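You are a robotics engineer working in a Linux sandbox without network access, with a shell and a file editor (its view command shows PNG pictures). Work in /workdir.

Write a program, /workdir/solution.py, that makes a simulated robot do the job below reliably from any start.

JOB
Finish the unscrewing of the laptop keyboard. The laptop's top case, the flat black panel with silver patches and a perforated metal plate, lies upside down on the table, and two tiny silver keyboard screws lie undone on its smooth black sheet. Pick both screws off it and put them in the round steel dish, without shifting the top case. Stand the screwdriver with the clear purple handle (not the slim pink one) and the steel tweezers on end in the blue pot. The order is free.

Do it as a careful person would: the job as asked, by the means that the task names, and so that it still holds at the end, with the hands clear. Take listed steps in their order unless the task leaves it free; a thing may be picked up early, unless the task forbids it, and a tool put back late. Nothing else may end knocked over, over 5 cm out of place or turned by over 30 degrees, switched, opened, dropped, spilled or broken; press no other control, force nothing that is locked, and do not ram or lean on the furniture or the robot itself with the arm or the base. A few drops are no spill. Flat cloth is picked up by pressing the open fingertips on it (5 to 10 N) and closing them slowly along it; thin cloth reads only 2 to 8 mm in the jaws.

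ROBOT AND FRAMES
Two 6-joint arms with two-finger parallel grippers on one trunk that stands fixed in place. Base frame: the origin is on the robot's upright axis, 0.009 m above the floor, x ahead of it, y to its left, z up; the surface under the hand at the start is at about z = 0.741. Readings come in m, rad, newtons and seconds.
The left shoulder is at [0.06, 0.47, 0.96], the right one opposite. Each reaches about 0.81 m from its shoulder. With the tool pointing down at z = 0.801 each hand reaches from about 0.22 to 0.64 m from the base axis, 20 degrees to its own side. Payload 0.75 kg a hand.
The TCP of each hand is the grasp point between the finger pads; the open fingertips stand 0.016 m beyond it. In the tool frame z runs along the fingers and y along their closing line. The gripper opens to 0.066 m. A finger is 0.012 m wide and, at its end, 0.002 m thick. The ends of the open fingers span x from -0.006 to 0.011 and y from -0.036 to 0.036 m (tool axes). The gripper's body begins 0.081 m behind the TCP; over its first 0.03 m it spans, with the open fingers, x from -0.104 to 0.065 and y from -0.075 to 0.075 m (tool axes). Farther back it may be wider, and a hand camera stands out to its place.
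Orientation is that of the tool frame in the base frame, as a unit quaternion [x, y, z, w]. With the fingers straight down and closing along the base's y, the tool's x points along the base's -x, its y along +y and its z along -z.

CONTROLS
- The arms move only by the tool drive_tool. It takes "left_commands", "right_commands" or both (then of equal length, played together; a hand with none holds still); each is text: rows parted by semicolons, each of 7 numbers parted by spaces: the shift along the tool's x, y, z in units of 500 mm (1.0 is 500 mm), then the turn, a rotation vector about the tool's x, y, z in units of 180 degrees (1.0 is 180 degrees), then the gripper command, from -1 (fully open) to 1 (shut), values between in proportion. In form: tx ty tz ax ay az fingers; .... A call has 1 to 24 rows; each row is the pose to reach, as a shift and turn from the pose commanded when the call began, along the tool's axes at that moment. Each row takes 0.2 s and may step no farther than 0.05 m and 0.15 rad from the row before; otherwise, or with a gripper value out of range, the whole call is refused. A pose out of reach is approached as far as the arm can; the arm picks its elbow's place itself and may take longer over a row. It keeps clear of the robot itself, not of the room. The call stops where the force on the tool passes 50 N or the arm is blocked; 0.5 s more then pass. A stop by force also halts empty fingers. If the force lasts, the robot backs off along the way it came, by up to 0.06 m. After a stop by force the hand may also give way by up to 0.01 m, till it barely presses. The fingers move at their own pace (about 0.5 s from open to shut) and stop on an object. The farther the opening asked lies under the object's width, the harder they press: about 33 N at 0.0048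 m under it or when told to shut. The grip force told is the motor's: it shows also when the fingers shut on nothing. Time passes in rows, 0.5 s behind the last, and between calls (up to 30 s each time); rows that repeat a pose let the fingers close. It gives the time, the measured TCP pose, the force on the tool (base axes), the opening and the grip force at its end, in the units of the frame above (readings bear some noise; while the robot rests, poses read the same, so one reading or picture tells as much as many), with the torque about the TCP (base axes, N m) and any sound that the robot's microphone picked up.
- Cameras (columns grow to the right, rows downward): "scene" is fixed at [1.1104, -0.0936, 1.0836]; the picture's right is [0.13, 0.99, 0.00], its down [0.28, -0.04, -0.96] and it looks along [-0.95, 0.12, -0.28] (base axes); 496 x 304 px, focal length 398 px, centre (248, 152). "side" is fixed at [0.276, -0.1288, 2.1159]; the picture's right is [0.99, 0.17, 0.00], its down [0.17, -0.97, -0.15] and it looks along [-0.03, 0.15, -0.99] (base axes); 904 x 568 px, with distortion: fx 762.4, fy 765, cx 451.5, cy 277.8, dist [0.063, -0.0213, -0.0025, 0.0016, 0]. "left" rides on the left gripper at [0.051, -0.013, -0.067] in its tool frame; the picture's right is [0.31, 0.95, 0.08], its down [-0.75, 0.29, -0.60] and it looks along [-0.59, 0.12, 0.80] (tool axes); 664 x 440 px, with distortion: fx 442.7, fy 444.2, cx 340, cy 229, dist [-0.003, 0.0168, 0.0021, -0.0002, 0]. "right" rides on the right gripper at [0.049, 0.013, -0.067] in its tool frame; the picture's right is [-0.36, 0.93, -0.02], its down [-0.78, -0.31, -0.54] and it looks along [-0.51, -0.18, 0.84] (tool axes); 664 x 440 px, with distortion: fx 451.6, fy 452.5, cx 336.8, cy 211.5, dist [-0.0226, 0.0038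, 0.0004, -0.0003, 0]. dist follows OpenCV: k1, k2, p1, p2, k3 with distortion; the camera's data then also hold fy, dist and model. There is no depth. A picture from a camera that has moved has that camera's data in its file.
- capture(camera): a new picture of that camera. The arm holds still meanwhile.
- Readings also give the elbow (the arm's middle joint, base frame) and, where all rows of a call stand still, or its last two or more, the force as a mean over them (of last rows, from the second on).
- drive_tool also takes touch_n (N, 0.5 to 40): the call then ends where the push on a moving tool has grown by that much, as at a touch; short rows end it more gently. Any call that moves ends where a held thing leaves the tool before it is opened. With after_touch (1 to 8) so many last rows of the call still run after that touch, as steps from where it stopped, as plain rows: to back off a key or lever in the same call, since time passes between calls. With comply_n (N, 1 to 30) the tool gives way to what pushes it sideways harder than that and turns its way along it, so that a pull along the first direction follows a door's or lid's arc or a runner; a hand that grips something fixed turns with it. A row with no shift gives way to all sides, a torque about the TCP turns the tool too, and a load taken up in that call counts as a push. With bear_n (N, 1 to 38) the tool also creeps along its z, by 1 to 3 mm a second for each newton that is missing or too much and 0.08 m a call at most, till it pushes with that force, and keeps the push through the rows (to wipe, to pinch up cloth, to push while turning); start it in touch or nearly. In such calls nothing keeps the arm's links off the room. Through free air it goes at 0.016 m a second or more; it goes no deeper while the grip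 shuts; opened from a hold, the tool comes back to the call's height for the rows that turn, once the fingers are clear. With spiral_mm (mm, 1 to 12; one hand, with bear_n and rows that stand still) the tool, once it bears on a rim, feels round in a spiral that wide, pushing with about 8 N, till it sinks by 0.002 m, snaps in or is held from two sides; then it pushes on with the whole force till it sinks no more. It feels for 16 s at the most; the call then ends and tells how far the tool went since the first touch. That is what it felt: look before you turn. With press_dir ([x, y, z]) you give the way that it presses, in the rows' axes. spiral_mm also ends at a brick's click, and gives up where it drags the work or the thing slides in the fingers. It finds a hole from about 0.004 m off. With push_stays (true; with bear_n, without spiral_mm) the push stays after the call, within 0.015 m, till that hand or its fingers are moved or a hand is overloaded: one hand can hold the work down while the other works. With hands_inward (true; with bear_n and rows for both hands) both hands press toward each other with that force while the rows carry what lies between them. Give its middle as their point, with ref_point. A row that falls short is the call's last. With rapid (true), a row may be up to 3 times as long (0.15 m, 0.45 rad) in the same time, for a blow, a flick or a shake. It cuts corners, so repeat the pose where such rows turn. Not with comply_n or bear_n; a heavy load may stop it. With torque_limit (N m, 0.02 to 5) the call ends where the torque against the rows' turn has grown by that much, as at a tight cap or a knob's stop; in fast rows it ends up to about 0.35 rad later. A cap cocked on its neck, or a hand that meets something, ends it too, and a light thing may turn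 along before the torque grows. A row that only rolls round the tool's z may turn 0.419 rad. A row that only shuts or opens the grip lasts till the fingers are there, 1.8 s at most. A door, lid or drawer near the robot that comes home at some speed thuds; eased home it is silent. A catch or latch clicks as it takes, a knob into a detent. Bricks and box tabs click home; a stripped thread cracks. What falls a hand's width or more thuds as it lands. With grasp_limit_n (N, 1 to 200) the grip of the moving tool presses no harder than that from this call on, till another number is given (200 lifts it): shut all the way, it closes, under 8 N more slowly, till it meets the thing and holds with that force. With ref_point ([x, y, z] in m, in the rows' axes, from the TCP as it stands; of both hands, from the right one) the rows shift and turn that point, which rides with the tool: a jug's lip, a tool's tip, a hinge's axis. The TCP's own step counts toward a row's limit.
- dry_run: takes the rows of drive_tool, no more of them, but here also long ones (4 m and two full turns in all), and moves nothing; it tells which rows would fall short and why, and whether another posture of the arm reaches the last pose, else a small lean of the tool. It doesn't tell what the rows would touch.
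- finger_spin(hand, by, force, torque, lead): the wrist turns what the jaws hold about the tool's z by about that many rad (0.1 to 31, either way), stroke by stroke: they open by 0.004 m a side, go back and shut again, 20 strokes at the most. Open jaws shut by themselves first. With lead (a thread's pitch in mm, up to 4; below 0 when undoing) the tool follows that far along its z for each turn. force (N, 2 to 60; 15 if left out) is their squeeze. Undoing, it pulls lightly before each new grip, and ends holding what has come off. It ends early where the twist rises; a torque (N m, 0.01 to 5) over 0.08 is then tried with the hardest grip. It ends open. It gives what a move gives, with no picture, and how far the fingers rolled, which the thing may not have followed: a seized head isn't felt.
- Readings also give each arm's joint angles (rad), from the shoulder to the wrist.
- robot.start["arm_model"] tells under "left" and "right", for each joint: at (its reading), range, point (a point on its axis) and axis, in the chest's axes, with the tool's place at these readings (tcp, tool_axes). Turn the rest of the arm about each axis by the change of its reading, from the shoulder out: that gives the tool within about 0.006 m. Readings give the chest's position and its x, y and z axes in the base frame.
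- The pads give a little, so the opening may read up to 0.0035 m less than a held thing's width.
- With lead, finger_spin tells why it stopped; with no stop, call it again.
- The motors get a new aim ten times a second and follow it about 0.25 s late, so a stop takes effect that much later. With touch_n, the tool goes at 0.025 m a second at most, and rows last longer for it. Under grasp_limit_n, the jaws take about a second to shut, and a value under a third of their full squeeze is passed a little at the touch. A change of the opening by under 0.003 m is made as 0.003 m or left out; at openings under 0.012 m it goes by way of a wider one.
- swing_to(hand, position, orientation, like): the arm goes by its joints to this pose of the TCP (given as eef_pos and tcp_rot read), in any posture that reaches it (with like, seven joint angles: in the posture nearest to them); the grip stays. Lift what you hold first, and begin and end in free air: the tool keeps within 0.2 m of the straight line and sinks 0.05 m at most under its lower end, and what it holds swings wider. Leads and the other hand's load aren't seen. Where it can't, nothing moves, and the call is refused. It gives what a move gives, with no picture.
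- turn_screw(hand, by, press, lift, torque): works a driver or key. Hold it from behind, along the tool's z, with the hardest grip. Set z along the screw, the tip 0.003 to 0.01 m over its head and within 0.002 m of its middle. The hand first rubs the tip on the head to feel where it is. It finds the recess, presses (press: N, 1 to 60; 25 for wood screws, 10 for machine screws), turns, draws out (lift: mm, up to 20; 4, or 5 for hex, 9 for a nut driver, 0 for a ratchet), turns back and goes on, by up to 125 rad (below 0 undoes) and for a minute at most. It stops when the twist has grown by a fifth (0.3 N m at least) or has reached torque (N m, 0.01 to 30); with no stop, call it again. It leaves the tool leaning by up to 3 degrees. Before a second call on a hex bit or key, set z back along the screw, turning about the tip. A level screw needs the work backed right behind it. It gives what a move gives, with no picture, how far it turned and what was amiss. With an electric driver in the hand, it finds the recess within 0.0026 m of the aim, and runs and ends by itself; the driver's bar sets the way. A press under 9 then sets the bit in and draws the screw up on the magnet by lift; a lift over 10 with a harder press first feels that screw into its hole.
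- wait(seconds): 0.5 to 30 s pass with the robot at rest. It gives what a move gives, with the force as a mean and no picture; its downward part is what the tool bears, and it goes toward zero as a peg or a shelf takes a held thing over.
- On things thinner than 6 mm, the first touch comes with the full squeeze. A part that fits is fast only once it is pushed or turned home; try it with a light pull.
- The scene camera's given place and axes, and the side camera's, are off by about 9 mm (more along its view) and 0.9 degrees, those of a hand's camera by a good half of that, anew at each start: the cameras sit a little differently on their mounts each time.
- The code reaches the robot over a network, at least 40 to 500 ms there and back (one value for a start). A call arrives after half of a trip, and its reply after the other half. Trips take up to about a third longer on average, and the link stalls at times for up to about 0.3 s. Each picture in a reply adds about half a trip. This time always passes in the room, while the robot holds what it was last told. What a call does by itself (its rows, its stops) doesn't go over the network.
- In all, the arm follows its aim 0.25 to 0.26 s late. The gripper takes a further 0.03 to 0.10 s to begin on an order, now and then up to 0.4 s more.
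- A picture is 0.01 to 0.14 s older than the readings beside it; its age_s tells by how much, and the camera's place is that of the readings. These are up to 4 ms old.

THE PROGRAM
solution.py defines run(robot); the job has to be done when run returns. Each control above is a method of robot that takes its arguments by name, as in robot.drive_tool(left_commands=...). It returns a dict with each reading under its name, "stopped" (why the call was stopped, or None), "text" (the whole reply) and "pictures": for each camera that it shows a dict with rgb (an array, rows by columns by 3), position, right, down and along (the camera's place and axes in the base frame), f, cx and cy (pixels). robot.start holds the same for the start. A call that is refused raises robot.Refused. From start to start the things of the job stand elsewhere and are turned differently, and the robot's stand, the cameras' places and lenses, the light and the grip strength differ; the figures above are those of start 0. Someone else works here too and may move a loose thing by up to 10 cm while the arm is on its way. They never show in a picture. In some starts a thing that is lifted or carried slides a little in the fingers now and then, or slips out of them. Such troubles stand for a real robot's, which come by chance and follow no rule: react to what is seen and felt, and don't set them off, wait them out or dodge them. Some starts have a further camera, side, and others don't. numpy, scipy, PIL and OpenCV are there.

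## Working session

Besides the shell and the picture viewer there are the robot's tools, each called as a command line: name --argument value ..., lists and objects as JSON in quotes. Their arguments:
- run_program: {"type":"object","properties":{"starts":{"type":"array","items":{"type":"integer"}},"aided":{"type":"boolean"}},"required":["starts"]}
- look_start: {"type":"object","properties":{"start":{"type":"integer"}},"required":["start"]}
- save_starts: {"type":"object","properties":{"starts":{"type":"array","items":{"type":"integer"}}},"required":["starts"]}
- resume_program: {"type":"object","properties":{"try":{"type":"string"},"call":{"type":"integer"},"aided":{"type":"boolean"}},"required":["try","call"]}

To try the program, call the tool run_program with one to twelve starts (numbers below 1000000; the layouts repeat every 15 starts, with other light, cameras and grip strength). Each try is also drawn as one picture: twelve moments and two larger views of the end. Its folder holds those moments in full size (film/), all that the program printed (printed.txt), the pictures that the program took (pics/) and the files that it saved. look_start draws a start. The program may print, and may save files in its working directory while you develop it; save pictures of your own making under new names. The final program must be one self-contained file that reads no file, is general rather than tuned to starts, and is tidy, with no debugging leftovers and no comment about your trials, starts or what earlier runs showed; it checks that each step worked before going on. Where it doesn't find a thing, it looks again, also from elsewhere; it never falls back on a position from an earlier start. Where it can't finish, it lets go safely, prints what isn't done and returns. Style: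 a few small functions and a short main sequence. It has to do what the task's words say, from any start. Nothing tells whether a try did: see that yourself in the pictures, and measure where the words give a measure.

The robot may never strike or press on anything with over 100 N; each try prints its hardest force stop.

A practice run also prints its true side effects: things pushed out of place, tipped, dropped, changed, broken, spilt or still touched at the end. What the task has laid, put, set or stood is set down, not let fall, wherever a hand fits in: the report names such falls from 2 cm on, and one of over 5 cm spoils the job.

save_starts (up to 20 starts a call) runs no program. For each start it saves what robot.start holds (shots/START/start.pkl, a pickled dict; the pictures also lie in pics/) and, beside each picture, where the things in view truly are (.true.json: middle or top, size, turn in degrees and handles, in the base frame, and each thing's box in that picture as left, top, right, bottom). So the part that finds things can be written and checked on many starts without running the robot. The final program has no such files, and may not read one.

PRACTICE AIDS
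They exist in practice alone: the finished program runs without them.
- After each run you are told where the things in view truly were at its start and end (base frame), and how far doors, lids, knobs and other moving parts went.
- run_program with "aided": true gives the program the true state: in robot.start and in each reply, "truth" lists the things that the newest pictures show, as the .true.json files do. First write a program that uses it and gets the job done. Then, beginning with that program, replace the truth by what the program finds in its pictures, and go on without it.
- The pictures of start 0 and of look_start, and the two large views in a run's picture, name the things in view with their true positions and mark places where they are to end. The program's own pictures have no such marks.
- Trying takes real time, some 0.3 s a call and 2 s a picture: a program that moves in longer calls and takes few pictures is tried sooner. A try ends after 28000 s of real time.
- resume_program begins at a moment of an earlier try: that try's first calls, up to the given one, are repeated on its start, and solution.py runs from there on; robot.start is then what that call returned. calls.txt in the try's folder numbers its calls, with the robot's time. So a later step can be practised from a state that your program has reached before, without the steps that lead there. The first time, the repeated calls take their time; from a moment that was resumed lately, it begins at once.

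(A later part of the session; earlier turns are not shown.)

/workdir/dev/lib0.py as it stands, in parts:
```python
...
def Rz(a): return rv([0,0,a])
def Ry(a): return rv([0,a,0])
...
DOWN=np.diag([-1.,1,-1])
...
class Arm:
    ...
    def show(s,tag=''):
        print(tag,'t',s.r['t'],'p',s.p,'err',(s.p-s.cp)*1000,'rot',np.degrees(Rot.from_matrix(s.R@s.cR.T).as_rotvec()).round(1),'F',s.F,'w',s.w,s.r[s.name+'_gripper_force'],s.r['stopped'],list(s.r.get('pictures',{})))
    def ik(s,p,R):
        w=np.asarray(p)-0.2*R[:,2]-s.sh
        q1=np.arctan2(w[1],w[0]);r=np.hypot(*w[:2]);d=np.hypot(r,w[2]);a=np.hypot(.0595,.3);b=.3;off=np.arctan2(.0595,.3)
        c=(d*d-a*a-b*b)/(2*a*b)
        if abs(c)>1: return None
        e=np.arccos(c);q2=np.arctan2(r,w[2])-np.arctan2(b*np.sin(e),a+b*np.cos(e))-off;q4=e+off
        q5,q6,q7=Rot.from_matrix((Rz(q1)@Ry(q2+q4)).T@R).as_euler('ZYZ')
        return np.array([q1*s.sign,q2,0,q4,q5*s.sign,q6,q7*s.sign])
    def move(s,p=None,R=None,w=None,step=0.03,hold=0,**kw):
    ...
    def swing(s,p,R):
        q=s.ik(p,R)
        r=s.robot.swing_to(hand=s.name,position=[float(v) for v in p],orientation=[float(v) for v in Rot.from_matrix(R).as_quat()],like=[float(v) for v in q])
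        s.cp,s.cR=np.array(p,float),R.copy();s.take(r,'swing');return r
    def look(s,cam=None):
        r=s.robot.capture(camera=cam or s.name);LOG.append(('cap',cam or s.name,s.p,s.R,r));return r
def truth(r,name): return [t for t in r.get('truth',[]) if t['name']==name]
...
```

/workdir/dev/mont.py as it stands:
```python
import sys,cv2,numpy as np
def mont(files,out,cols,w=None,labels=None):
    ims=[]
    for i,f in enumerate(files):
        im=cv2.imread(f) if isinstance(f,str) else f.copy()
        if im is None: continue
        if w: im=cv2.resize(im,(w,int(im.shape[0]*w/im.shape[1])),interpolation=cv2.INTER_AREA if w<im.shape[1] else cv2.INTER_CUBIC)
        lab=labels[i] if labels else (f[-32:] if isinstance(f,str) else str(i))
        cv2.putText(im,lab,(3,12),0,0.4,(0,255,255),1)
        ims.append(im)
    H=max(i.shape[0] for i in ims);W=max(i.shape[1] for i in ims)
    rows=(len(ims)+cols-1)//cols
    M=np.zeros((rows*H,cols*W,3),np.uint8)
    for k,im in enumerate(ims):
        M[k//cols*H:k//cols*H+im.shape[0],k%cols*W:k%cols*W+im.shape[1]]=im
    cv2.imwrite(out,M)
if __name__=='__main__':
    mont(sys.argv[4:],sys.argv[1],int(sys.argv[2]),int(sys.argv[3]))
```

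run_program --starts '[0]' --aided true

```text
start 0: the program ran to its end; ended at 15 s after 17 calls; force stops 0; side effects: none; picture: runs/003_start0/film.png
truly, at the start (base frame, m): steel screw dish middle [0.303, 0.1, 0.752], turned -54.0 degrees; clear purple screwdriver middle [0.244, 0.242, 0.746], turned -50.0 degrees; blue tool pot middle [0.48, 0.105, 0.784], turned -110.0 degrees; steel tweezers middle [0.521, -0.175, 0.742], turned -3.0 degrees; old laptop keyboard middle [0.336, -0.203, 0.744], turned -84.0 degrees; touchpad ribbon fold middle [0.389, -0.127, 0.751], turned to -0.0 degrees (shut 0.0, open 80.0); keyboard ribbon fold middle [0.415, -0.181, 0.757], turned to -1.6 degrees (shut 0.0, open 80.0); keyboard ribbon end middle [0.43, -0.177, 0.762], turned to -0.0 degrees (shut 0.0, open 80.0); touchpad ribbon end middle [0.4, -0.108, 0.756], turned to -0.0 degrees (shut 0.0, open 80.0); laptop top case middle [0.343, -0.201, 0.745], turned -84.0 degrees; keyboard ribbon root middle [0.405, -0.184, 0.752], turned to -1.8 degrees (shut 0.0, open 80.0); silver foil tape middle [0.371, -0.22, 0.747], turned to -0.0 degrees (shut 0.0, open 150.0); touchpad ribbon root middle [0.402, -0.152, 0.749], turned to -0.5 degrees (shut 0.0, open 80.0); tweezer leaf middle [0.516, -0.175, 0.746], turned to -0.0 degrees (shut 0.0, open 3.0); right laptop speaker middle [0.579, 0.163, 0.748], turned -91.0 degrees; left laptop speaker middle [0.588, 0.283, 0.748], turned -91.0 degrees
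truly, at the end (base frame, m): keyboard screw middle [0.279, -0.118, 0.748], turned 97.0 degrees; steel screw dish middle [0.303, 0.1, 0.752], turned -54.0 degrees; keyboard screw middle [0.274, -0.179, 0.748], turned 78.0 degrees; clear purple screwdriver middle [0.244, 0.242, 0.746], turned -50.0 degrees; blue tool pot middle [0.48, 0.105, 0.784], turned -110.0 degrees; steel tweezers middle [0.521, -0.175, 0.742], turned -3.0 degrees; old laptop keyboard middle [0.336, -0.203, 0.744], turned -84.0 degrees; laptop top case middle [0.343, -0.201, 0.745], turned -84.0 degrees; touchpad ribbon fold middle [0.389, -0.127, 0.751], turned to -0.0 degrees (shut 0.0, open 80.0); touchpad ribbon root middle [0.402, -0.152, 0.749], turned to -0.5 degrees (shut 0.0, open 80.0); silver foil tape middle [0.371, -0.22, 0.747], turned to -0.0 degrees (shut 0.0, open 150.0); keyboard ribbon root middle [0.405, -0.184, 0.752], turned to -1.8 degrees (shut 0.0, open 80.0); keyboard ribbon fold middle [0.415, -0.181, 0.757], turned to -1.6 degrees (shut 0.0, open 80.0); keyboard ribbon end middle [0.43, -0.177, 0.762], turned to -0.0 degrees (shut 0.0, open 80.0); tweezer leaf middle [0.516, -0.175, 0.746], turned to -0.0 degrees (shut 0.0, open 3.0); right laptop speaker middle [0.579, 0.163, 0.748], turned -91.0 degrees
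truly, parts that move: touchpad ribbon fold turns from 0 (shut) to 80 (open) degrees: -0 at the start, -0 to -0 on the way, -0 at the end; keyboard ribbon fold turns from 0 (shut) to 80 (open) degrees: -1.6 at the start, -1.6 to -1.6 on the way, -1.6 at the end; keyboard ribbon end turns from 0 (shut) to 80 (open) degrees: -0 at the start, -0 to -0 on the way, -0 at the end; touchpad ribbon end turns from 0 (shut) to 80 (open) degrees: -0 at the start, -0 to -0 on the way, -0 at the end; keyboard ribbon root turns from 0 (shut) to 80 (open) degrees: -1.8 at the start, -1.8 to -1.8 on the way, -1.8 at the end; silver foil tape turns from 0 (shut) to 150 (open) degrees: -0 at the start, -0 to -0 on the way, -0 at the end; touchpad ribbon root turns from 0 (shut) to 80 (open) degrees: -0.5 at the start, -0.5 to -0.5 on the way, -0.5 at the end; tweezer leaf turns from 0 (shut) to 3 (open) degrees: -0 at the start, -0 to -0 on the way, -0 at the end
004, 0.004, 0.003], 'yaw': 97.0, 'tilt': 0, 'foot_top_z': [0.746, 0.75]}, {'name': 'keyboard screw', 'centre': [0.274, -0.179, 0.748], 'size': [0.004, 0.004, 0.003], 'yaw': 78.0, 'tilt': 0, 'foot_top_z': [0.746, 0.75]}]
 t 7.7 p [ 0.2774 -0.1232  0.7938] err [-1.6 -5.2 -4.2] rot [-0.5  0.6 -0.2] F [ -7.1 -11.4   2. ] w 0.0199 0.0 None []
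[{'name': 'keyboard screw', 'centre': [0.279, -0.118, 0.748], 'size': [0.004, 0.004, 0.003], 'yaw': 97.0, 'tilt': 0, 'foot_top_z': [0.746, 0.75]}, {'name': 'keyboard screw', 'centre': [0.274, -0.179, 0.748], 'size': [0.004, 0.004, 0.003], 'yaw': 78.0, 'tilt': 0, 'foot_top_z': [0.746, 0.75]}]
 t 8.9 p [ 0.2776 -0.1219  0.7802] err [-1.4 -3.9 -2.8] rot [-0.5  0.6 -0.1] F [-3.1 -5.8  4.9] w 0.0199 0.0 None []
[{'name': 'keyboard screw', 'centre': [0.279, -0.118, 0.748], 'size': [0.004, 0.004, 0.003], 'yaw': 97.0, 'tilt': 0, 'foot_top_z': [0.746, 0.75]}, {'name': 'keyboard screw', 'centre': [0.274, -0.179, 0.748], 'size': [0.004, 0.004, 0.003], 'yaw': 78.0, 'tilt': 0, 'foot_top_z': [0.746, 0.75]}]
t: 11.7
left_eef_pos: [0.3377, 0.1086, 1.0335]
left_tcp_rot: [0.0, 1.0, 0.005, -0.003]
left_ft_force: [4.8, -5.3, 5.8]
left_ft_torque: [0.25, 0.22, 0.0]
left_width: 0.0659
left_gripper_force: 0.1
left_joint angles: [0.916, 0.349, 0.0, 1.183, 0.0, 1.621, 0.915]
left_elbow: [0.156, 0.3441, 1.2219]
right_eef_pos: [0.2778, -0.1219, 0.7666]
right_tcp_rot: [0.002, 1.0, -0.006, -0.004]
right_ft_force: [0.1, 0.1, -1.8]
right_ft_torque: [0.33, -0.09, -0.02]
right_width: 0.0199
right_gripper_force: 0.1
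right_joint angles: [1.011, 0.552, 0.0, 1.834, 0.003, 0.771, 1.011]
right_elbow: [0.1699, -0.2939, 1.184]
right joints allow a turn about the tool's z of: [1.92, -4.014]
chest position: [0.0001, -0.0001, 0.96]
chest axes: [[1.0, 0.0, 0.0], [0.0, 1.0, 0.0], [0.0, 0.0, 1.0]]
stopped in row 9 (right hand): the force on the tool changed by as much as was asked; the commanded pose now lies on the row's line, as far along as the tool got
touch t 11.7 p [ 0.2778 -0.1219  0.7666] err [-1.2 -3.9 18.6] rot [-0.7  0.5 -0.2] F [ 0.1  0.1 -1.8] w 0.0199 0.1 stopped in row 9 (right hand): the force on the tool changed by as much as was asked; the commanded pose now lies on the row's line, as far along as the tool got []
still t 12.9 p [ 0.2776 -0.1219  0.7666] err [-1.4 -3.9 18.6] rot [-0.7  0.5 -0.2] F [ 2.7  4.7 -3.1] w 0.0199 0.1 None []
up t 14.0 p [ 0.2737 -0.1268  0.787 ] err [-5.3 -8.8  9. ] rot [-2.3  1.5 -0.1] F [-0.5 -2.  -7.9] w 0.0199 0.0 None []
```

```bash
cd /workdir; ls -R runs/003_start0 | head -70; cat runs/003_start0/calls.txt | cut -c1-150; grep -v '^left\|^chest\|^\[' runs/003_start0/printed.txt | cut -c1-250 | head -45; python3 dev/mont.py v/a.png 3 664 runs/003_start0/pics/*right.png
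```

```text
runs/003_start0:
calls.txt
film
film.png
log.pkl
pics
printed.txt
solution.py

runs/003_start0/film:
00_0s.png
01_0s.png
02_6s.png
03_6s.png
04_6s.png
05_12s.png
06_12s.png
07_14s.png
08_14s.png
09_14s.png
10_15s.png
11_15s.png

runs/003_start0/pics:
000_left.json
000_left.png
000_right.json
000_right.png
000_scene.json
000_scene.png
000_side.json
000_side.png
003_right.json
003_right.png
005_right.json
005_right.png
008_right.json
008_right.png
010_right.json
010_right.png
012_right.json
012_right.png
015_right.json
015_right.png
018_scene.json
018_scene.png
019_side.json
019_side.png
1 1.2 s swing_to
2 2.5 s drive_tool
3 2.7 s capture
4 4.3 s drive_tool
5 4.5 s capture
6 5.9 s drive_tool
7 6.1 s capture
8 7.7 s drive_tool
9 7.9 s capture
10 8.9 s drive_tool
11 9.1 s capture
12 11.7 s drive_tool
13 11.9 s capture
14 12.9 s drive_tool
15 14.0 s drive_tool
16 14.2 s capture
17 14.5 s capture
t: 1.2
right_eef_pos: [0.3287, -0.2014, 0.9754]
right_tcp_rot: [0.001, 0.955, -0.008, -0.295]
right_ft_force: [-14.6, -9.4, -2.4]
right_ft_torque: [-0.01, -0.28, -0.05]
right_width: 0.0659
right_gripper_force: 0.1
right_joint angles: [0.62, 0.419, 0.0, 1.388, 0.333, 1.838, 0.627]
right_elbow: [0.2039, -0.368, 1.2099]
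swing t 1.2 p [ 0.3287 -0.2014  0.9754] err [-1.3 -1.4 -4.6] rot [-0.9 -0.   0.2] F [-14.6  -9.4  -2.4] w 0.0659 0.1 None []
t: 2.5
right_eef_pos: [0.3285, -0.2013, 0.9748]
right_tcp_rot: [0.001, 0.954, -0.007, -0.301]
right_ft_force: [-14.0, -9.3, -3.1]
right_mean force: [-14.07, -8.87, -3.25]
right_ft_torque: [0.11, -0.31, -0.08]
right_width: 0.0
right_gripper_force: 26.0
right_joint angles: [0.616, 0.424, 0.0, 1.384, 0.342, 1.845, 0.623]
right_elbow: [0.205, -0.3671, 1.209]
right joints allow a turn about the tool's z of: [2.443, -3.665]
close t 2.5 p [ 0.3285 -0.2013  0.9748] err [-1.5 -1.3 -5.2] rot [-0.8  0.6  0.1] F [-14.   -9.3  -3.1] w 0.0 26.0 None []
taken ['stopped', 'text', 'taken', 'truth', 'pictures']
 t 4.3 p [ 0.2793 -0.2022  0.8699] err [ -0.7  -2.2 -10.1] rot [-1.3  1.9 -0.2] F [11.4 10.  -4.1] w 0.0 26.0 None []
 t 5.9 p [ 0.258  -0.2039  0.8208] err [-2.  -3.9 -9.2] rot [-1.4  1.6 -0.2] F [ 7.6  9.8 -5.7] w 0.0199 0.1 None []
 t 7.7 p [ 0.2774 -0.1232  0.7938] err [-1.6 -5.2 -4.2] rot [-0.5  0.6 -0.2] F [ -7.1 -11.4   2. ] w 0.0199 0.0 None []
 t 8.9 p [ 0.2776 -0.1219  0.7802] err [-1.4 -3.9 -2.8] rot [-0.5  0.6 -0.1] F [-3.1 -5.8  4.9] w 0.0199 0.0 None []
t: 11.7
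right_eef_pos: [0.2778, -0.1219, 0.7666]
right_tcp_rot: [0.002, 1.0, -0.006, -0.004]
right_ft_force: [0.1, 0.1, -1.8]
right_ft_torque: [0.33, -0.09, -0.02]
right_width: 0.0199
right_gripper_force: 0.1
right_joint angles: [1.011, 0.552, 0.0, 1.834, 0.003, 0.771, 1.011]
right_elbow: [0.1699, -0.2939, 1.184]
right joints allow a turn about the tool's z of: [1.92, -4.014]
stopped in row 9 (right hand): the force on the tool changed by as much as was asked; the commanded pose now lies on the row's line, as far along as the tool got
touch t 11.7 p [ 0.2778 -0.1219  0.7666] err [-1.2 -3.9 18.6] rot [-0.7  0.5 -0.2] F [ 0.1  0.1 -1.8] w 0.0199 0.1 stopped in row 9 (right hand): the force on the tool changed by as much as was asked; the commanded pose now lies on the row's line, as
still t 12.9 p [ 0.2776 -0.1219  0.7666] err [-1.4 -3.9 18.6] rot [-0.7  0.5 -0.2] F [ 2.7  4.7 -3.1] w 0.0199 0.1 None []
up t 14.0 p [ 0.2737 -0.1268  0.787 ] err [-5.3 -8.8  9. ] rot [-2.3  1.5 -0.1] F [-0.5 -2.  -7.9] w 0.0199 0.0 None []
```

View /workdir/v/a.png

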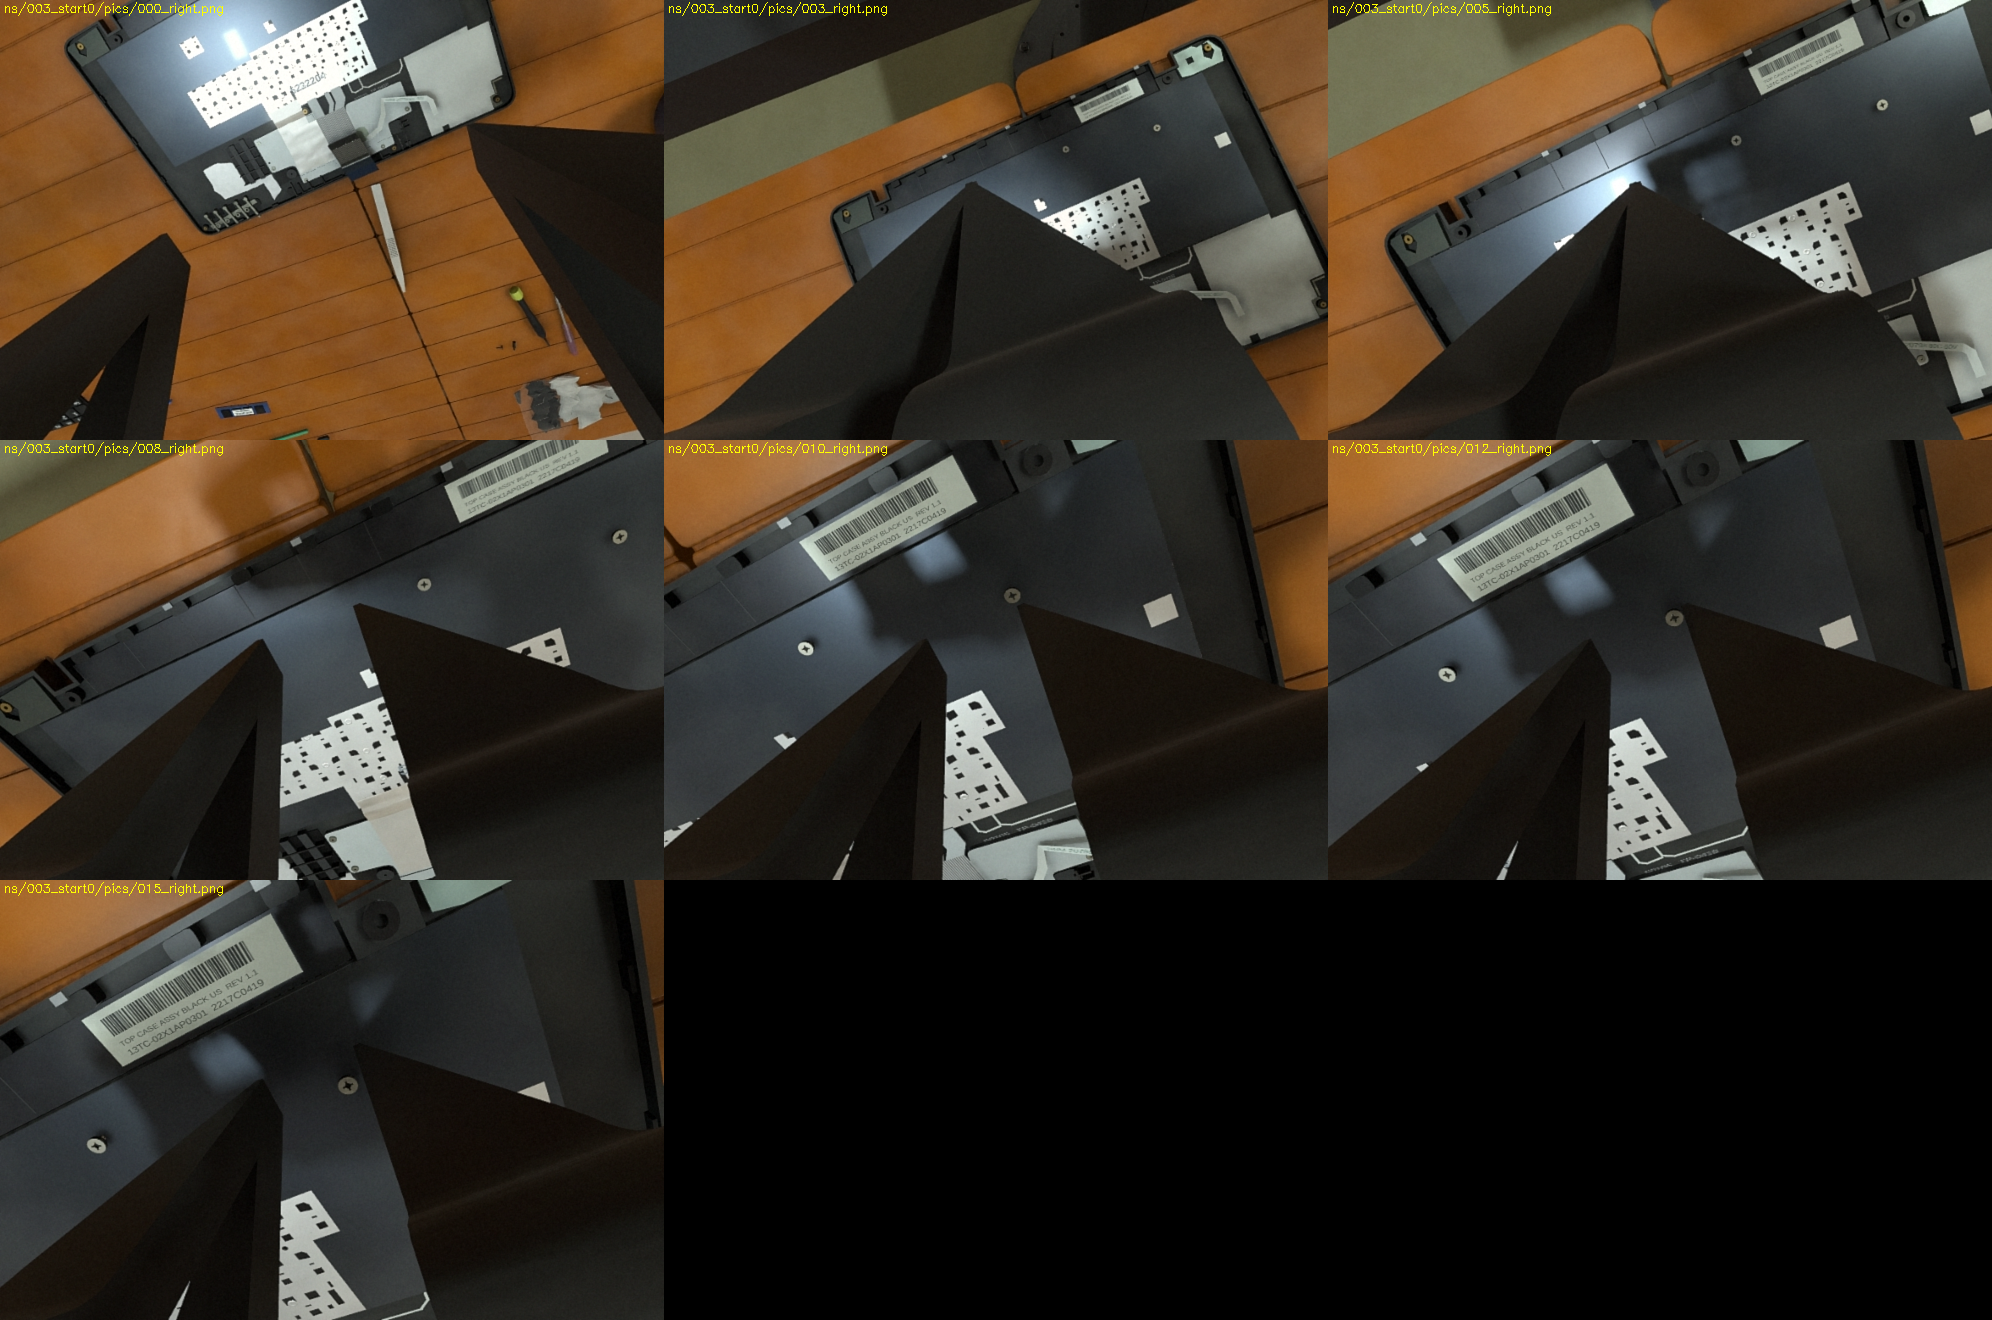

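```bash
cd /workdir; cat > dev/e2.py <<'E'
def main(robot):
    A=Arm(robot,'right')
    c=np.array(truth(robot.start,'laptop top case')[0]['centre'])+[-0.02,0,0]
    rng=np.random.default_rng(1)
    for h,yaw,tilt in [(0.25,0,0.6),(0.15,0,0.5),(0.1,0,0),(0.05,0,0),(0.1,0.8,0),(0.1,1.6,0),(0.1,2.4,0),(0.15,1.6,0.5),(0.15,0.8,0.6),(0.15,0.8,-0.3),(0.1,-0.8,0),(0.1,-1.6,0),(0.15,-1.2,0.5),(0.15,-0.5,0.4),(0.1,0,0)]:
        R=Rz(yaw)@DOWN@Ry(tilt)
        v=R@np.array([-0.5,0,0.86]); p=c-v*h/abs(v[2])
        try: A.swing(p,R)
        except robot.Refused as e: print('refused',h,yaw,tilt,e);continue
        A.show();A.look()
    A.swing(c+[0.03,0,0.08],DOWN)
    p0=A.cp.copy()
    for ax in range(3):
        for d in [3,6,9,12,9,6,3,0,-3,-6,-9,-12,-9,-6,-3,0]:
            A.move(p0+np.eye(3)[ax]*d/1000)
            print(ax,d,(A.p-p0)*1000,((A.q-A.ik(A.cp,A.cR))*1000).round(),A.F)
            if d%6==0: A.look()
    print(' \n'*1500)
E
cat dev/lib0.py dev/e2.py > solution.py
```

```text
(no output)
```

run_program --starts '[0,1,2]' --aided true

```text
start 0: the program ran to its end; ended at 80 s after 103 calls; force stops 0; side effects: none; picture: runs/004_start0/film.png
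truly, at the start (base frame, m): steel screw dish middle [0.303, 0.1, 0.752], turned -54.0 degrees; clear purple screwdriver middle [0.244, 0.242, 0.746], turned -50.0 degrees; blue tool pot middle [0.48, 0.105, 0.784], turned -110.0 degrees; steel tweezers middle [0.521, -0.175, 0.742], turned -3.0 degrees; old laptop keyboard middle [0.336, -0.203, 0.744], turned -84.0 degrees; touchpad ribbon fold middle [0.389, -0.127, 0.751], turned to -0.0 degrees (shut 0.0, open 80.0); keyboard ribbon fold middle [0.415, -0.181, 0.757], turned to -1.6 degrees (shut 0.0, open 80.0); keyboard ribbon end middle [0.43, -0.177, 0.762], turned to -0.0 degrees (shut 0.0, open 80.0); touchpad ribbon end middle [0.4, -0.108, 0.756], turned to -0.0 degrees (shut 0.0, open 80.0); laptop top case middle [0.343, -0.201, 0.745], turned -84.0 degrees; keyboard ribbon root middle [0.405, -0.184, 0.752], turned to -1.8 degrees (shut 0.0, open 80.0); silver foil tape middle [0.371, -0.22, 0.747], turned to -0.0 degrees (shut 0.0, open 150.0); touchpad ribbon root middle [0.402, -0.152, 0.749], turned to -0.5 degrees (shut 0.0, open 80.0); tweezer leaf middle [0.516, -0.175, 0.746], turned to -0.0 degrees (shut 0.0, open 3.0); right laptop speaker middle [0.579, 0.163, 0.748], turned -91.0 degrees; left laptop speaker middle [0.588, 0.283, 0.748], turned -91.0 degrees
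truly, at the end (base frame, m): steel screw dish middle [0.303, 0.1, 0.752], turned -54.0 degrees; clear purple screwdriver middle [0.244, 0.242, 0.746], turned -50.0 degrees; blue tool pot middle [0.48, 0.105, 0.784], turned -110.0 degrees; steel tweezers middle [0.521, -0.175, 0.742], turned -3.0 degrees; laptop top case middle [0.343, -0.201, 0.745], turned -84.0 degrees; silver foil tape middle [0.371, -0.22, 0.747], turned to -0.0 degrees (shut 0.0, open 150.0); old laptop keyboard middle [0.336, -0.203, 0.744], turned -84.0 degrees; keyboard ribbon root middle [0.405, -0.184, 0.752], turned to -1.8 degrees (shut 0.0, open 80.0); keyboard ribbon fold middle [0.415, -0.181, 0.757], turned to -1.6 degrees (shut 0.0, open 80.0); touchpad ribbon root middle [0.402, -0.152, 0.749], turned to -0.5 degrees (shut 0.0, open 80.0); keyboard ribbon end middle [0.43, -0.177, 0.762], turned to -0.0 degrees (shut 0.0, open 80.0); touchpad ribbon fold middle [0.389, -0.127, 0.751], turned to -0.0 degrees (shut 0.0, open 80.0); touchpad ribbon end middle [0.4, -0.108, 0.756], turned to -0.0 degrees (shut 0.0, open 80.0); tweezer leaf middle [0.516, -0.175, 0.746], turned to -0.0 degrees (shut 0.0, open 3.0); yellow-capped precision screwdriver middle [0.672, -0.057, 0.746], turned 15.0 degrees; right laptop speaker middle [0.579, 0.163, 0.748], turned -91.0 degrees
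truly, parts that move: touchpad ribbon fold turns from 0 (shut) to 80 (open) degrees: -0 at the start, -0 to -0 on the way, -0 at the end; keyboard ribbon fold turns from 0 (shut) to 80 (open) degrees: -1.6 at the start, -1.6 to -1.6 on the way, -1.6 at the end; keyboard ribbon end turns from 0 (shut) to 80 (open) degrees: -0 at the start, -0 to -0 on the way, -0 at the end; touchpad ribbon end turns from 0 (shut) to 80 (open) degrees: -0 at the start, -0 to -0 on the way, -0 at the end; keyboard ribbon root turns from 0 (shut) to 80 (open) degrees: -1.8 at the start, -1.8 to -1.8 on the way, -1.8 at the end; silver foil tape turns from 0 (shut) to 150 (open) degrees: -0 at the start, -0 to -0 on the way, -0 at the end; touchpad ribbon root turns from 0 (shut) to 80 (open) degrees: -0.5 at the start, -0.5 to -0.5 on the way, -0.5 at the end; tweezer leaf turns from 0 (shut) to 3 (open) degrees: -0 at the start, -0 to -0 on the way, -0 at the end

start 1: the program ran to its end; ended at 79 s after 103 calls; force stops 0; side effects: none; picture: runs/004_start1/film.png
truly, at the start (base frame, m): steel screw dish middle [0.272, 0.087, 0.759], turned 16.0 degrees; clear purple screwdriver middle [0.416, 0.321, 0.752], turned -19.0 degrees; blue tool pot middle [0.465, 0.079, 0.79], turned 78.0 degrees; steel tweezers middle [0.617, -0.159, 0.748], turned 14.0 degrees; old laptop keyboard middle [0.342, -0.19, 0.75], turned -90.0 degrees; touchpad ribbon fold middle [0.403, -0.121, 0.758], turned to -0.0 degrees (shut 0.0, open 80.0); laptop top case middle [0.349, -0.189, 0.751], turned -90.0 degrees; touchpad ribbon end middle [0.416, -0.103, 0.762], turned to -0.0 degrees (shut 0.0, open 80.0); silver foil tape middle [0.374, -0.211, 0.753], turned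 to -0.0 degrees (shut 0.0, open 150.0); touchpad ribbon root middle [0.413, -0.147, 0.755], turned to -0.5 degrees (shut 0.0, open 80.0); keyboard ribbon fold middle [0.423, -0.178, 0.763], turned to -1.6 degrees (shut 0.0, open 80.0); keyboard ribbon root middle [0.412, -0.18, 0.759], turned to -1.8 degrees (shut 0.0, open 80.0); keyboard ribbon end middle [0.438, -0.175, 0.769], turned to -0.0 degrees (shut 0.0, open 80.0); right laptop speaker middle [0.57, 0.239, 0.754], turned -121.0 degrees; hard drive middle [0.612, 0.184, 0.754], turned -121.0 degrees
truly, at the end (base frame, m): steel screw dish middle [0.272, 0.087, 0.759], turned 16.0 degrees; clear purple screwdriver middle [0.416, 0.321, 0.752], turned -19.0 degrees; blue tool pot middle [0.465, 0.079, 0.79], turned 78.0 degrees; steel tweezers middle [0.617, -0.159, 0.748], turned 14.0 degrees; laptop top case middle [0.349, -0.189, 0.751], turned -90.0 degrees; silver foil tape middle [0.374, -0.211, 0.753], turned to -0.0 degrees (shut 0.0, open 150.0); old laptop keyboard middle [0.342, -0.19, 0.75], turned -90.0 degrees; keyboard ribbon root middle [0.412, -0.18, 0.759], turned to -1.8 degrees (shut 0.0, open 80.0); keyboard ribbon fold middle [0.423, -0.178, 0.763], turned to -1.6 degrees (shut 0.0, open 80.0); touchpad ribbon root middle [0.413, -0.147, 0.755], turned to -0.5 degrees (shut 0.0, open 80.0); keyboard ribbon end middle [0.438, -0.175, 0.769], turned to -0.0 degrees (shut 0.0, open 80.0); touchpad ribbon fold middle [0.403, -0.121, 0.758], turned to -0.0 degrees (shut 0.0, open 80.0); touchpad ribbon end middle [0.416, -0.103, 0.762], turned to -0.0 degrees (shut 0.0, open 80.0); tweezer leaf middle [0.612, -0.16, 0.752], turned to -0.0 degrees (shut 0.0, open 3.0); yellow-capped precision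 screwdriver middle [0.679, -0.056, 0.752], turned 17.0 degrees; dark case screw middle [0.711, -0.093, 0.749], turned -136.0 degrees
truly, parts that move: touchpad ribbon fold turns from 0 (shut) to 80 (open) degrees: -0 at the start, -0 to -0 on the way, -0 at the end; touchpad ribbon end turns from 0 (shut) to 80 (open) degrees: -0 at the start, -0 to -0 on the way, -0 at the end; silver foil tape turns from 0 (shut) to 150 (open) degrees: -0 at the start, -0 to -0 on the way, -0 at the end; touchpad ribbon root turns from 0 (shut) to 80 (open) degrees: -0.5 at the start, -0.5 to -0.5 on the way, -0.5 at the end; keyboard ribbon fold turns from 0 (shut) to 80 (open) degrees: -1.6 at the start, -1.6 to -1.6 on the way, -1.6 at the end; keyboard ribbon root turns from 0 (shut) to 80 (open) degrees: -1.8 at the start, -1.8 to -1.8 on the way, -1.8 at the end; keyboard ribbon end turns from 0 (shut) to 80 (open) degrees: -0 at the start, -0 to -0 on the way, -0 at the end; tweezer leaf turns from 0 (shut) to 3 (open) degrees: -0 at the start, -0 to -0 on the way, -0 at the end

start 2: the program ran to its end; ended at 88 s after 103 calls; force stops 0; side effects: none; picture: runs/004_start2/film.png
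truly, at the start (base frame, m): steel screw dish middle [0.364, 0.03, 0.755], turned -113.0 degrees; clear purple screwdriver middle [0.387, 0.295, 0.749], turned 56.0 degrees; blue tool pot middle [0.428, 0.16, 0.786], turned 129.0 degrees; steel tweezers middle [0.523, -0.022, 0.744], turned -5.0 degrees; touchpad ribbon fold middle [0.394, -0.152, 0.754], turned to -0.0 degrees (shut 0.0, open 80.0); touchpad ribbon end middle [0.408, -0.135, 0.759], turned to -0.0 degrees (shut 0.0, open 80.0); old laptop keyboard middle [0.329, -0.218, 0.747], turned -93.0 degrees; touchpad ribbon root middle [0.402, -0.179, 0.752], turned to -0.5 degrees (shut 0.0, open 80.0); keyboard ribbon fold middle [0.411, -0.211, 0.76], turned to -1.6 degrees (shut 0.0, open 80.0); keyboard ribbon end middle [0.426, -0.209, 0.765], turned to -0.0 degrees (shut 0.0, open 80.0); keyboard ribbon root middle [0.4, -0.212, 0.755], turned to -1.8 degrees (shut 0.0, open 80.0); laptop top case middle [0.336, -0.218, 0.748], turned -93.0 degrees; silver foil tape middle [0.361, -0.241, 0.75], turned to -0.0 degrees (shut 0.0, open 150.0); tweezer leaf middle [0.518, -0.022, 0.749], turned to -0.0 degrees (shut 0.0, open 3.0); right laptop speaker middle [0.6, 0.194, 0.75], turned -143.0 degrees; hard drive middle [0.619, 0.127, 0.75], turned -143.0 degrees
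truly, at the end (base frame, m): steel screw dish middle [0.364, 0.03, 0.755], turned -113.0 degrees; clear purple screwdriver middle [0.387, 0.295, 0.749], turned 56.0 degrees; blue tool pot middle [0.428, 0.16, 0.786], turned 129.0 degrees; steel tweezers middle [0.523, -0.022, 0.744], turned -5.0 degrees; laptop top case middle [0.336, -0.218, 0.748], turned -93.0 degrees; silver foil tape middle [0.361, -0.241, 0.75], turned to -0.0 degrees (shut 0.0, open 150.0); old laptop keyboard middle [0.329, -0.218, 0.747], turned -93.0 degrees; keyboard ribbon root middle [0.4, -0.212, 0.755], turned to -1.8 degrees (shut 0.0, open 80.0); keyboard ribbon fold middle [0.411, -0.211, 0.76], turned to -1.6 degrees (shut 0.0, open 80.0); touchpad ribbon root middle [0.402, -0.179, 0.752], turned to -0.5 degrees (shut 0.0, open 80.0); keyboard ribbon end middle [0.426, -0.209, 0.765], turned to -0.0 degrees (shut 0.0, open 80.0); touchpad ribbon fold middle [0.394, -0.152, 0.754], turned to -0.0 degrees (shut 0.0, open 80.0); touchpad ribbon end middle [0.408, -0.135, 0.759], turned to -0.0 degrees (shut 0.0, open 80.0); tweezer leaf middle [0.518, -0.022, 0.749], turned to -0.0 degrees (shut 0.0, open 3.0); yellow-capped precision screwdriver middle [0.698, -0.132, 0.749], turned -7.0 degrees; right laptop speaker middle [0.6, 0.194, 0.75], turned -143.0 degrees
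truly, parts that move: touchpad ribbon fold turns from 0 (shut) to 80 (open) degrees: -0 at the start, -0 to -0 on the way, -0 at the end; touchpad ribbon end turns from 0 (shut) to 80 (open) degrees: -0 at the start, -0 to -0 on the way, -0 at the end; touchpad ribbon root turns from 0 (shut) to 80 (open) degrees: -0.5 at the start, -0.5 to -0.5 on the way, -0.5 at the end; keyboard ribbon fold turns from 0 (shut) to 80 (open) degrees: -1.6 at the start, -1.6 to -1.6 on the way, -1.6 at the end; keyboard ribbon end turns from 0 (shut) to 80 (open) degrees: -0 at the start, -0 to -0 on the way, -0 at the end; keyboard ribbon root turns from 0 (shut) to 80 (open) degrees: -1.8 at the start, -1.8 to -1.8 on the way, -1.8 at the end; silver foil tape turns from 0 (shut) to 150 (open) degrees: -0 at the start, -0 to -0 on the way, -0 at the end; tweezer leaf turns from 0 (shut) to 3 (open) degrees: -0 at the start, -0 to -0 on the way, -0 at the end
```

```bash
cd /workdir; grep -v '^ $' runs/004_start0/printed.txt | cut -c1-130 | sed 's/  */ /g' | tail -48 | cut -d'[' -f1-3; grep refused runs/004_start*/printed.txt | cut -c1-300; ls -la runs/004_start0/log.pkl; ls runs/004_start0/pics | wc -l; df -h . | tail -1
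```

```text
0 6 [ 0.8 -1.8 -4.3] [ 4. 4. 0. 12. 5. -2. 0.] 
0 9 [ 4.2 -1.8 -4.6] [ 2. 3. 0. 13. 5. -3. 0.] 
0 12 [ 7.2 -1.9 -4.2] [ 1. 3. 0. 12. 5. -1. 0.] 
0 9 [ 7.5 -1.7 -4.5] [-4. 10. 0. 1. 5. 3. -5.] 
0 6 [ 5.5 -1.3 -5.3] [-3. 16. 0. -5. 5. 5. -9.] 
0 3 [ 1.8 -1.9 -7.5] [-3. 22. 0. -4. 5. 7. -8.] 
0 0 [ -2.9 -3.1 -10.3] [-3. 27. 0. -2. 5. 6. -6.] 
0 -3 [ -5.7 -3. -11.9] [-3. 33. 0. -4. 5. 5. -6.] 
0 -6 [ -8.9 -4.5 -13.9] [-4. 38. 0. -4. 5. 7. -8.] 
0 -9 [-11.9 -4.1 -14.4] [-4. 41. 0. -4. 5. 6. -8.] 
0 -12 [-15.1 -4.6 -13.9] [ -5. 37. 0. -2. 5. 4. -10.] 
0 -9 [-14.9 -4.9 -13.8] [-1. 32. 0. 8. 5. -1. -4.] 
0 -6 [-13. -4.8 -13.2] [ 1. 26. 0. 14. 5. -4. -1.] 
0 -3 [ -9.1 -3.6 -10.3] [ 1. 21. 0. 11. 5. -2. -1.] 
0 0 [-5.8 -3.5 -8.6] [ 2. 15. 0. 12. 5. -3. -1.] 
1 3 [-3.7 -1.7 -6.5] [-4. 10. 0. 12. 5. 0. -6.] 
1 6 [-2.8 2.1 -4.6] [-5. 5. 0. 10. 5. -1. -9.] 
1 9 [-2.6 4.8 -4.7] [-5. 5. 0. 13. 5. -3. -9.] 
1 12 [-2.5 7.9 -4.2] [-5. 5. 0. 11. 5. -2. -8.] 
1 9 [-2.5 8. -4.2] [-0. 11. 0. 2. 5. 2. -3.] 
1 6 [-1.4 6.5 -4.5] [ 2. 16. 0. -5. 5. 6. -2.] 
1 3 [-2.7 2.6 -6.9] [ 2. 21. 0. -4. 5. 5. 1.] 
1 0 [-3.3 -0.5 -8.6] [ 2. 26. 0. -6. 5. 6. 1.] 
1 -3 [ -3.6 -4.1 -10.5] [ 3. 31. 0. -6. 5. 6. -0.] 
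1 -6 [ -4.3 -7.7 -12.7] [ 4. 36. 0. -4. 5. 6. -0.] 
1 -9 [ -4.5 -10.8 -14.1] [ 2. 41. 0. -6. 5. 6. 0.] 
1 -12 [ -4.6 -13.9 -14.1] [ 3. 39. 0. -6. 5. 7. 1.] 
1 -9 [ -4.6 -14. -14.1] [-3. 34. 0. 3. 5. 1. -5.] 
1 -6 [ -5.7 -11.8 -13.7] [-3. 29. 0. 10. 5. -1. -7.] 
1 -3 [ -4.8 -8. -11.3] [-2. 24. 0. 8. 5. 1. -7.] 
1 0 [-4.5 -4.6 -9.8] [-3. 19. 0. 10. 5. -1. -8.] 
2 3 [-5.1 -4.7 -8.7] [-3. 25. 0. 8. 5. 1. -6.] 
2 6 [-5.1 -4.6 -7.8] [-3. 32. 0. 8. 5. 1. -6.] 
2 9 [-6.1 -5.7 -8.1] [-3. 38. 0. 8. 5. -0. -6.] 
2 12 [-6.3 -5.9 -5.1] [-3. 38. 0. 10. 5. 0. -6.] 
2 9 [-5.9 -5.6 -5.1] [-3. 32. 0. 8. 5. 5. -6.] 
2 6 [-4.6 -4.4 -5.3] [-3. 26. 0. 6. 5. 6. -6.] 
2 3 [-3.4 -3.2 -5.3] [-3. 19. 0. 3. 5. 5. -6.] 
2 0 [-2.4 -2.1 -5.5] [-3. 13. 0. 1. 5. 6. -6.] 
2 -3 [-1.3 -1.5 -5.4] [-3. 7. 0. -1. 5. 7. -6.] 
2 -6 [-0.3 -0.4 -6.4] [-3. 4. 0. -3. 5. 7. -6.] 
2 -9 [ -0.2 -0.1 -10.2] [-3. 5. 0. -5. 5. 5. -6.] 
2 -12 [ -0.5 -0.7 -13.2] [-3. 5. 0. -3. 5. 7. -6.] 
2 -9 [ -1. -1.1 -13.5] [-1. 12. 0. -1. 5. -1. -6.] 
2 -6 [ -1.9 -1.6 -13.6] [-1. 18. 0. 1. 5. -3. -6.] 
2 -3 [ -3.4 -3.1 -13.5] [-1. 25. 0. 3. 5. -2. -6.] 
2 0 [ -4.5 -4. -13.5] [-1. 31. 0. 5. 5. -3. -6.] 

-rw-r--r-- 1 agent agent 38380186 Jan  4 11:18 runs/004_start0/log.pkl
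86
/dev/vda        252G  1.8G   80G   3% /
```

```bash
cd /workdir; cat > dev/cam.py <<'E'
import numpy as np,cv2,pickle
from scipy.spatial.transform import Rotation as Rot
np.set_printoptions(precision=4,suppress=True,linewidth=170)
def K(p): return np.array([[p['f'],0,p['cx']],[0,p.get('fy',p['f']),p['cy']],[0,0,1.]])
def D(p): return np.array(p.get('dist',np.zeros(5)),float)
def RC(p): return np.c_[p['right'],p['down'],p['along']]
def proj(p,X,R=None,t=None):
    R=RC(p) if R is None else R;t=p['position'] if t is None else t
    c=(np.asarray(X)-t)@R;z=np.maximum(c[...,2],1e-4);x=np.clip(c[...,0]/z,-1.5,1.5);y=np.clip(c[...,1]/z,-1.5,1.5)
    k1,k2,p1,p2,k3=D(p);r=x*x+y*y;s=1+k1*r+k2*r*r
    return np.stack([(x*s+2*p1*x*y+p2*(r+2*x*x))*p['f']+p['cx'],(y*s+p1*(r+2*y*y)+2*p2*x*y)*p.get('fy',p['f'])+p['cy']],-1)
def norm(p,uv): return cv2.undistortPoints(np.asarray(uv,float).reshape(-1,1,2),K(p),D(p)).reshape(-1,2)
def onplane(p,uv,z,R=None,t=None):
    R=RC(p) if R is None else R;t=p['position'] if t is None else t
    n=norm(p,uv);d=np.c_[n,np.ones(len(n))]@R.T
    return t+d*((z-t[2])/d[:,2:])
def grid(c,yaw,w,h,res):
    u,v=np.meshgrid((np.arange(int(w/res))-int(w/res)/2)*res,-(np.arange(int(h/res))-int(h/res)/2)*res)
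    cs,sn=np.cos(yaw),np.sin(yaw)
    return np.stack([c[0]+cs*u-sn*v,c[1]+sn*u+cs*v,c[2]+0*u],-1)
def ortho(p,G,R=None,t=None):
    uv=proj(p,G,R,t).astype(np.float32)
    return cv2.remap(p['rgb'],uv[...,0],uv[...,1],cv2.INTER_CUBIC),uv
def save(f,im): cv2.imwrite(f,im[...,::-1] if im.ndim==3 else im)
E
cat > dev/ba.py <<'E'
import sys;sys.path.insert(0,'dev')
from cam import *
from mont import mont
run=sys.argv[1]
L=pickle.load(open(f'runs/{run}/log.pkl','rb'))
T={}
for l in L:
    for t in l[4].get('truth',[]): T[t['name']+(str(t['centre']) if 'keyboard screw' in t['name'] else '')]=t
case=T['laptop top case'];c=np.array(case['centre']);c[2]=case['foot_top_z'][0]+0.0055;yaw=np.radians(case['yaw'])
print([k for k in T if 'keyboard screw' in k])
caps=[l for l in L if l[0]=='cap']
G=grid(c,yaw,0.36,0.26,0.0005)
ims=[ortho(l[4]['pictures']['right'],G)[0][...,::-1] for l in caps[:15]]
for im in ims:
    im[260,:]=255;im[:,360]=255
mont([np.ascontiguousarray(i) for i in ims],'v/a.png',4,480)
E
python3 dev/ba.py 004_start0
```

```text
['keyboard screw[0.279, -0.118, 0.748]', 'keyboard screw[0.274, -0.179, 0.748]']
```

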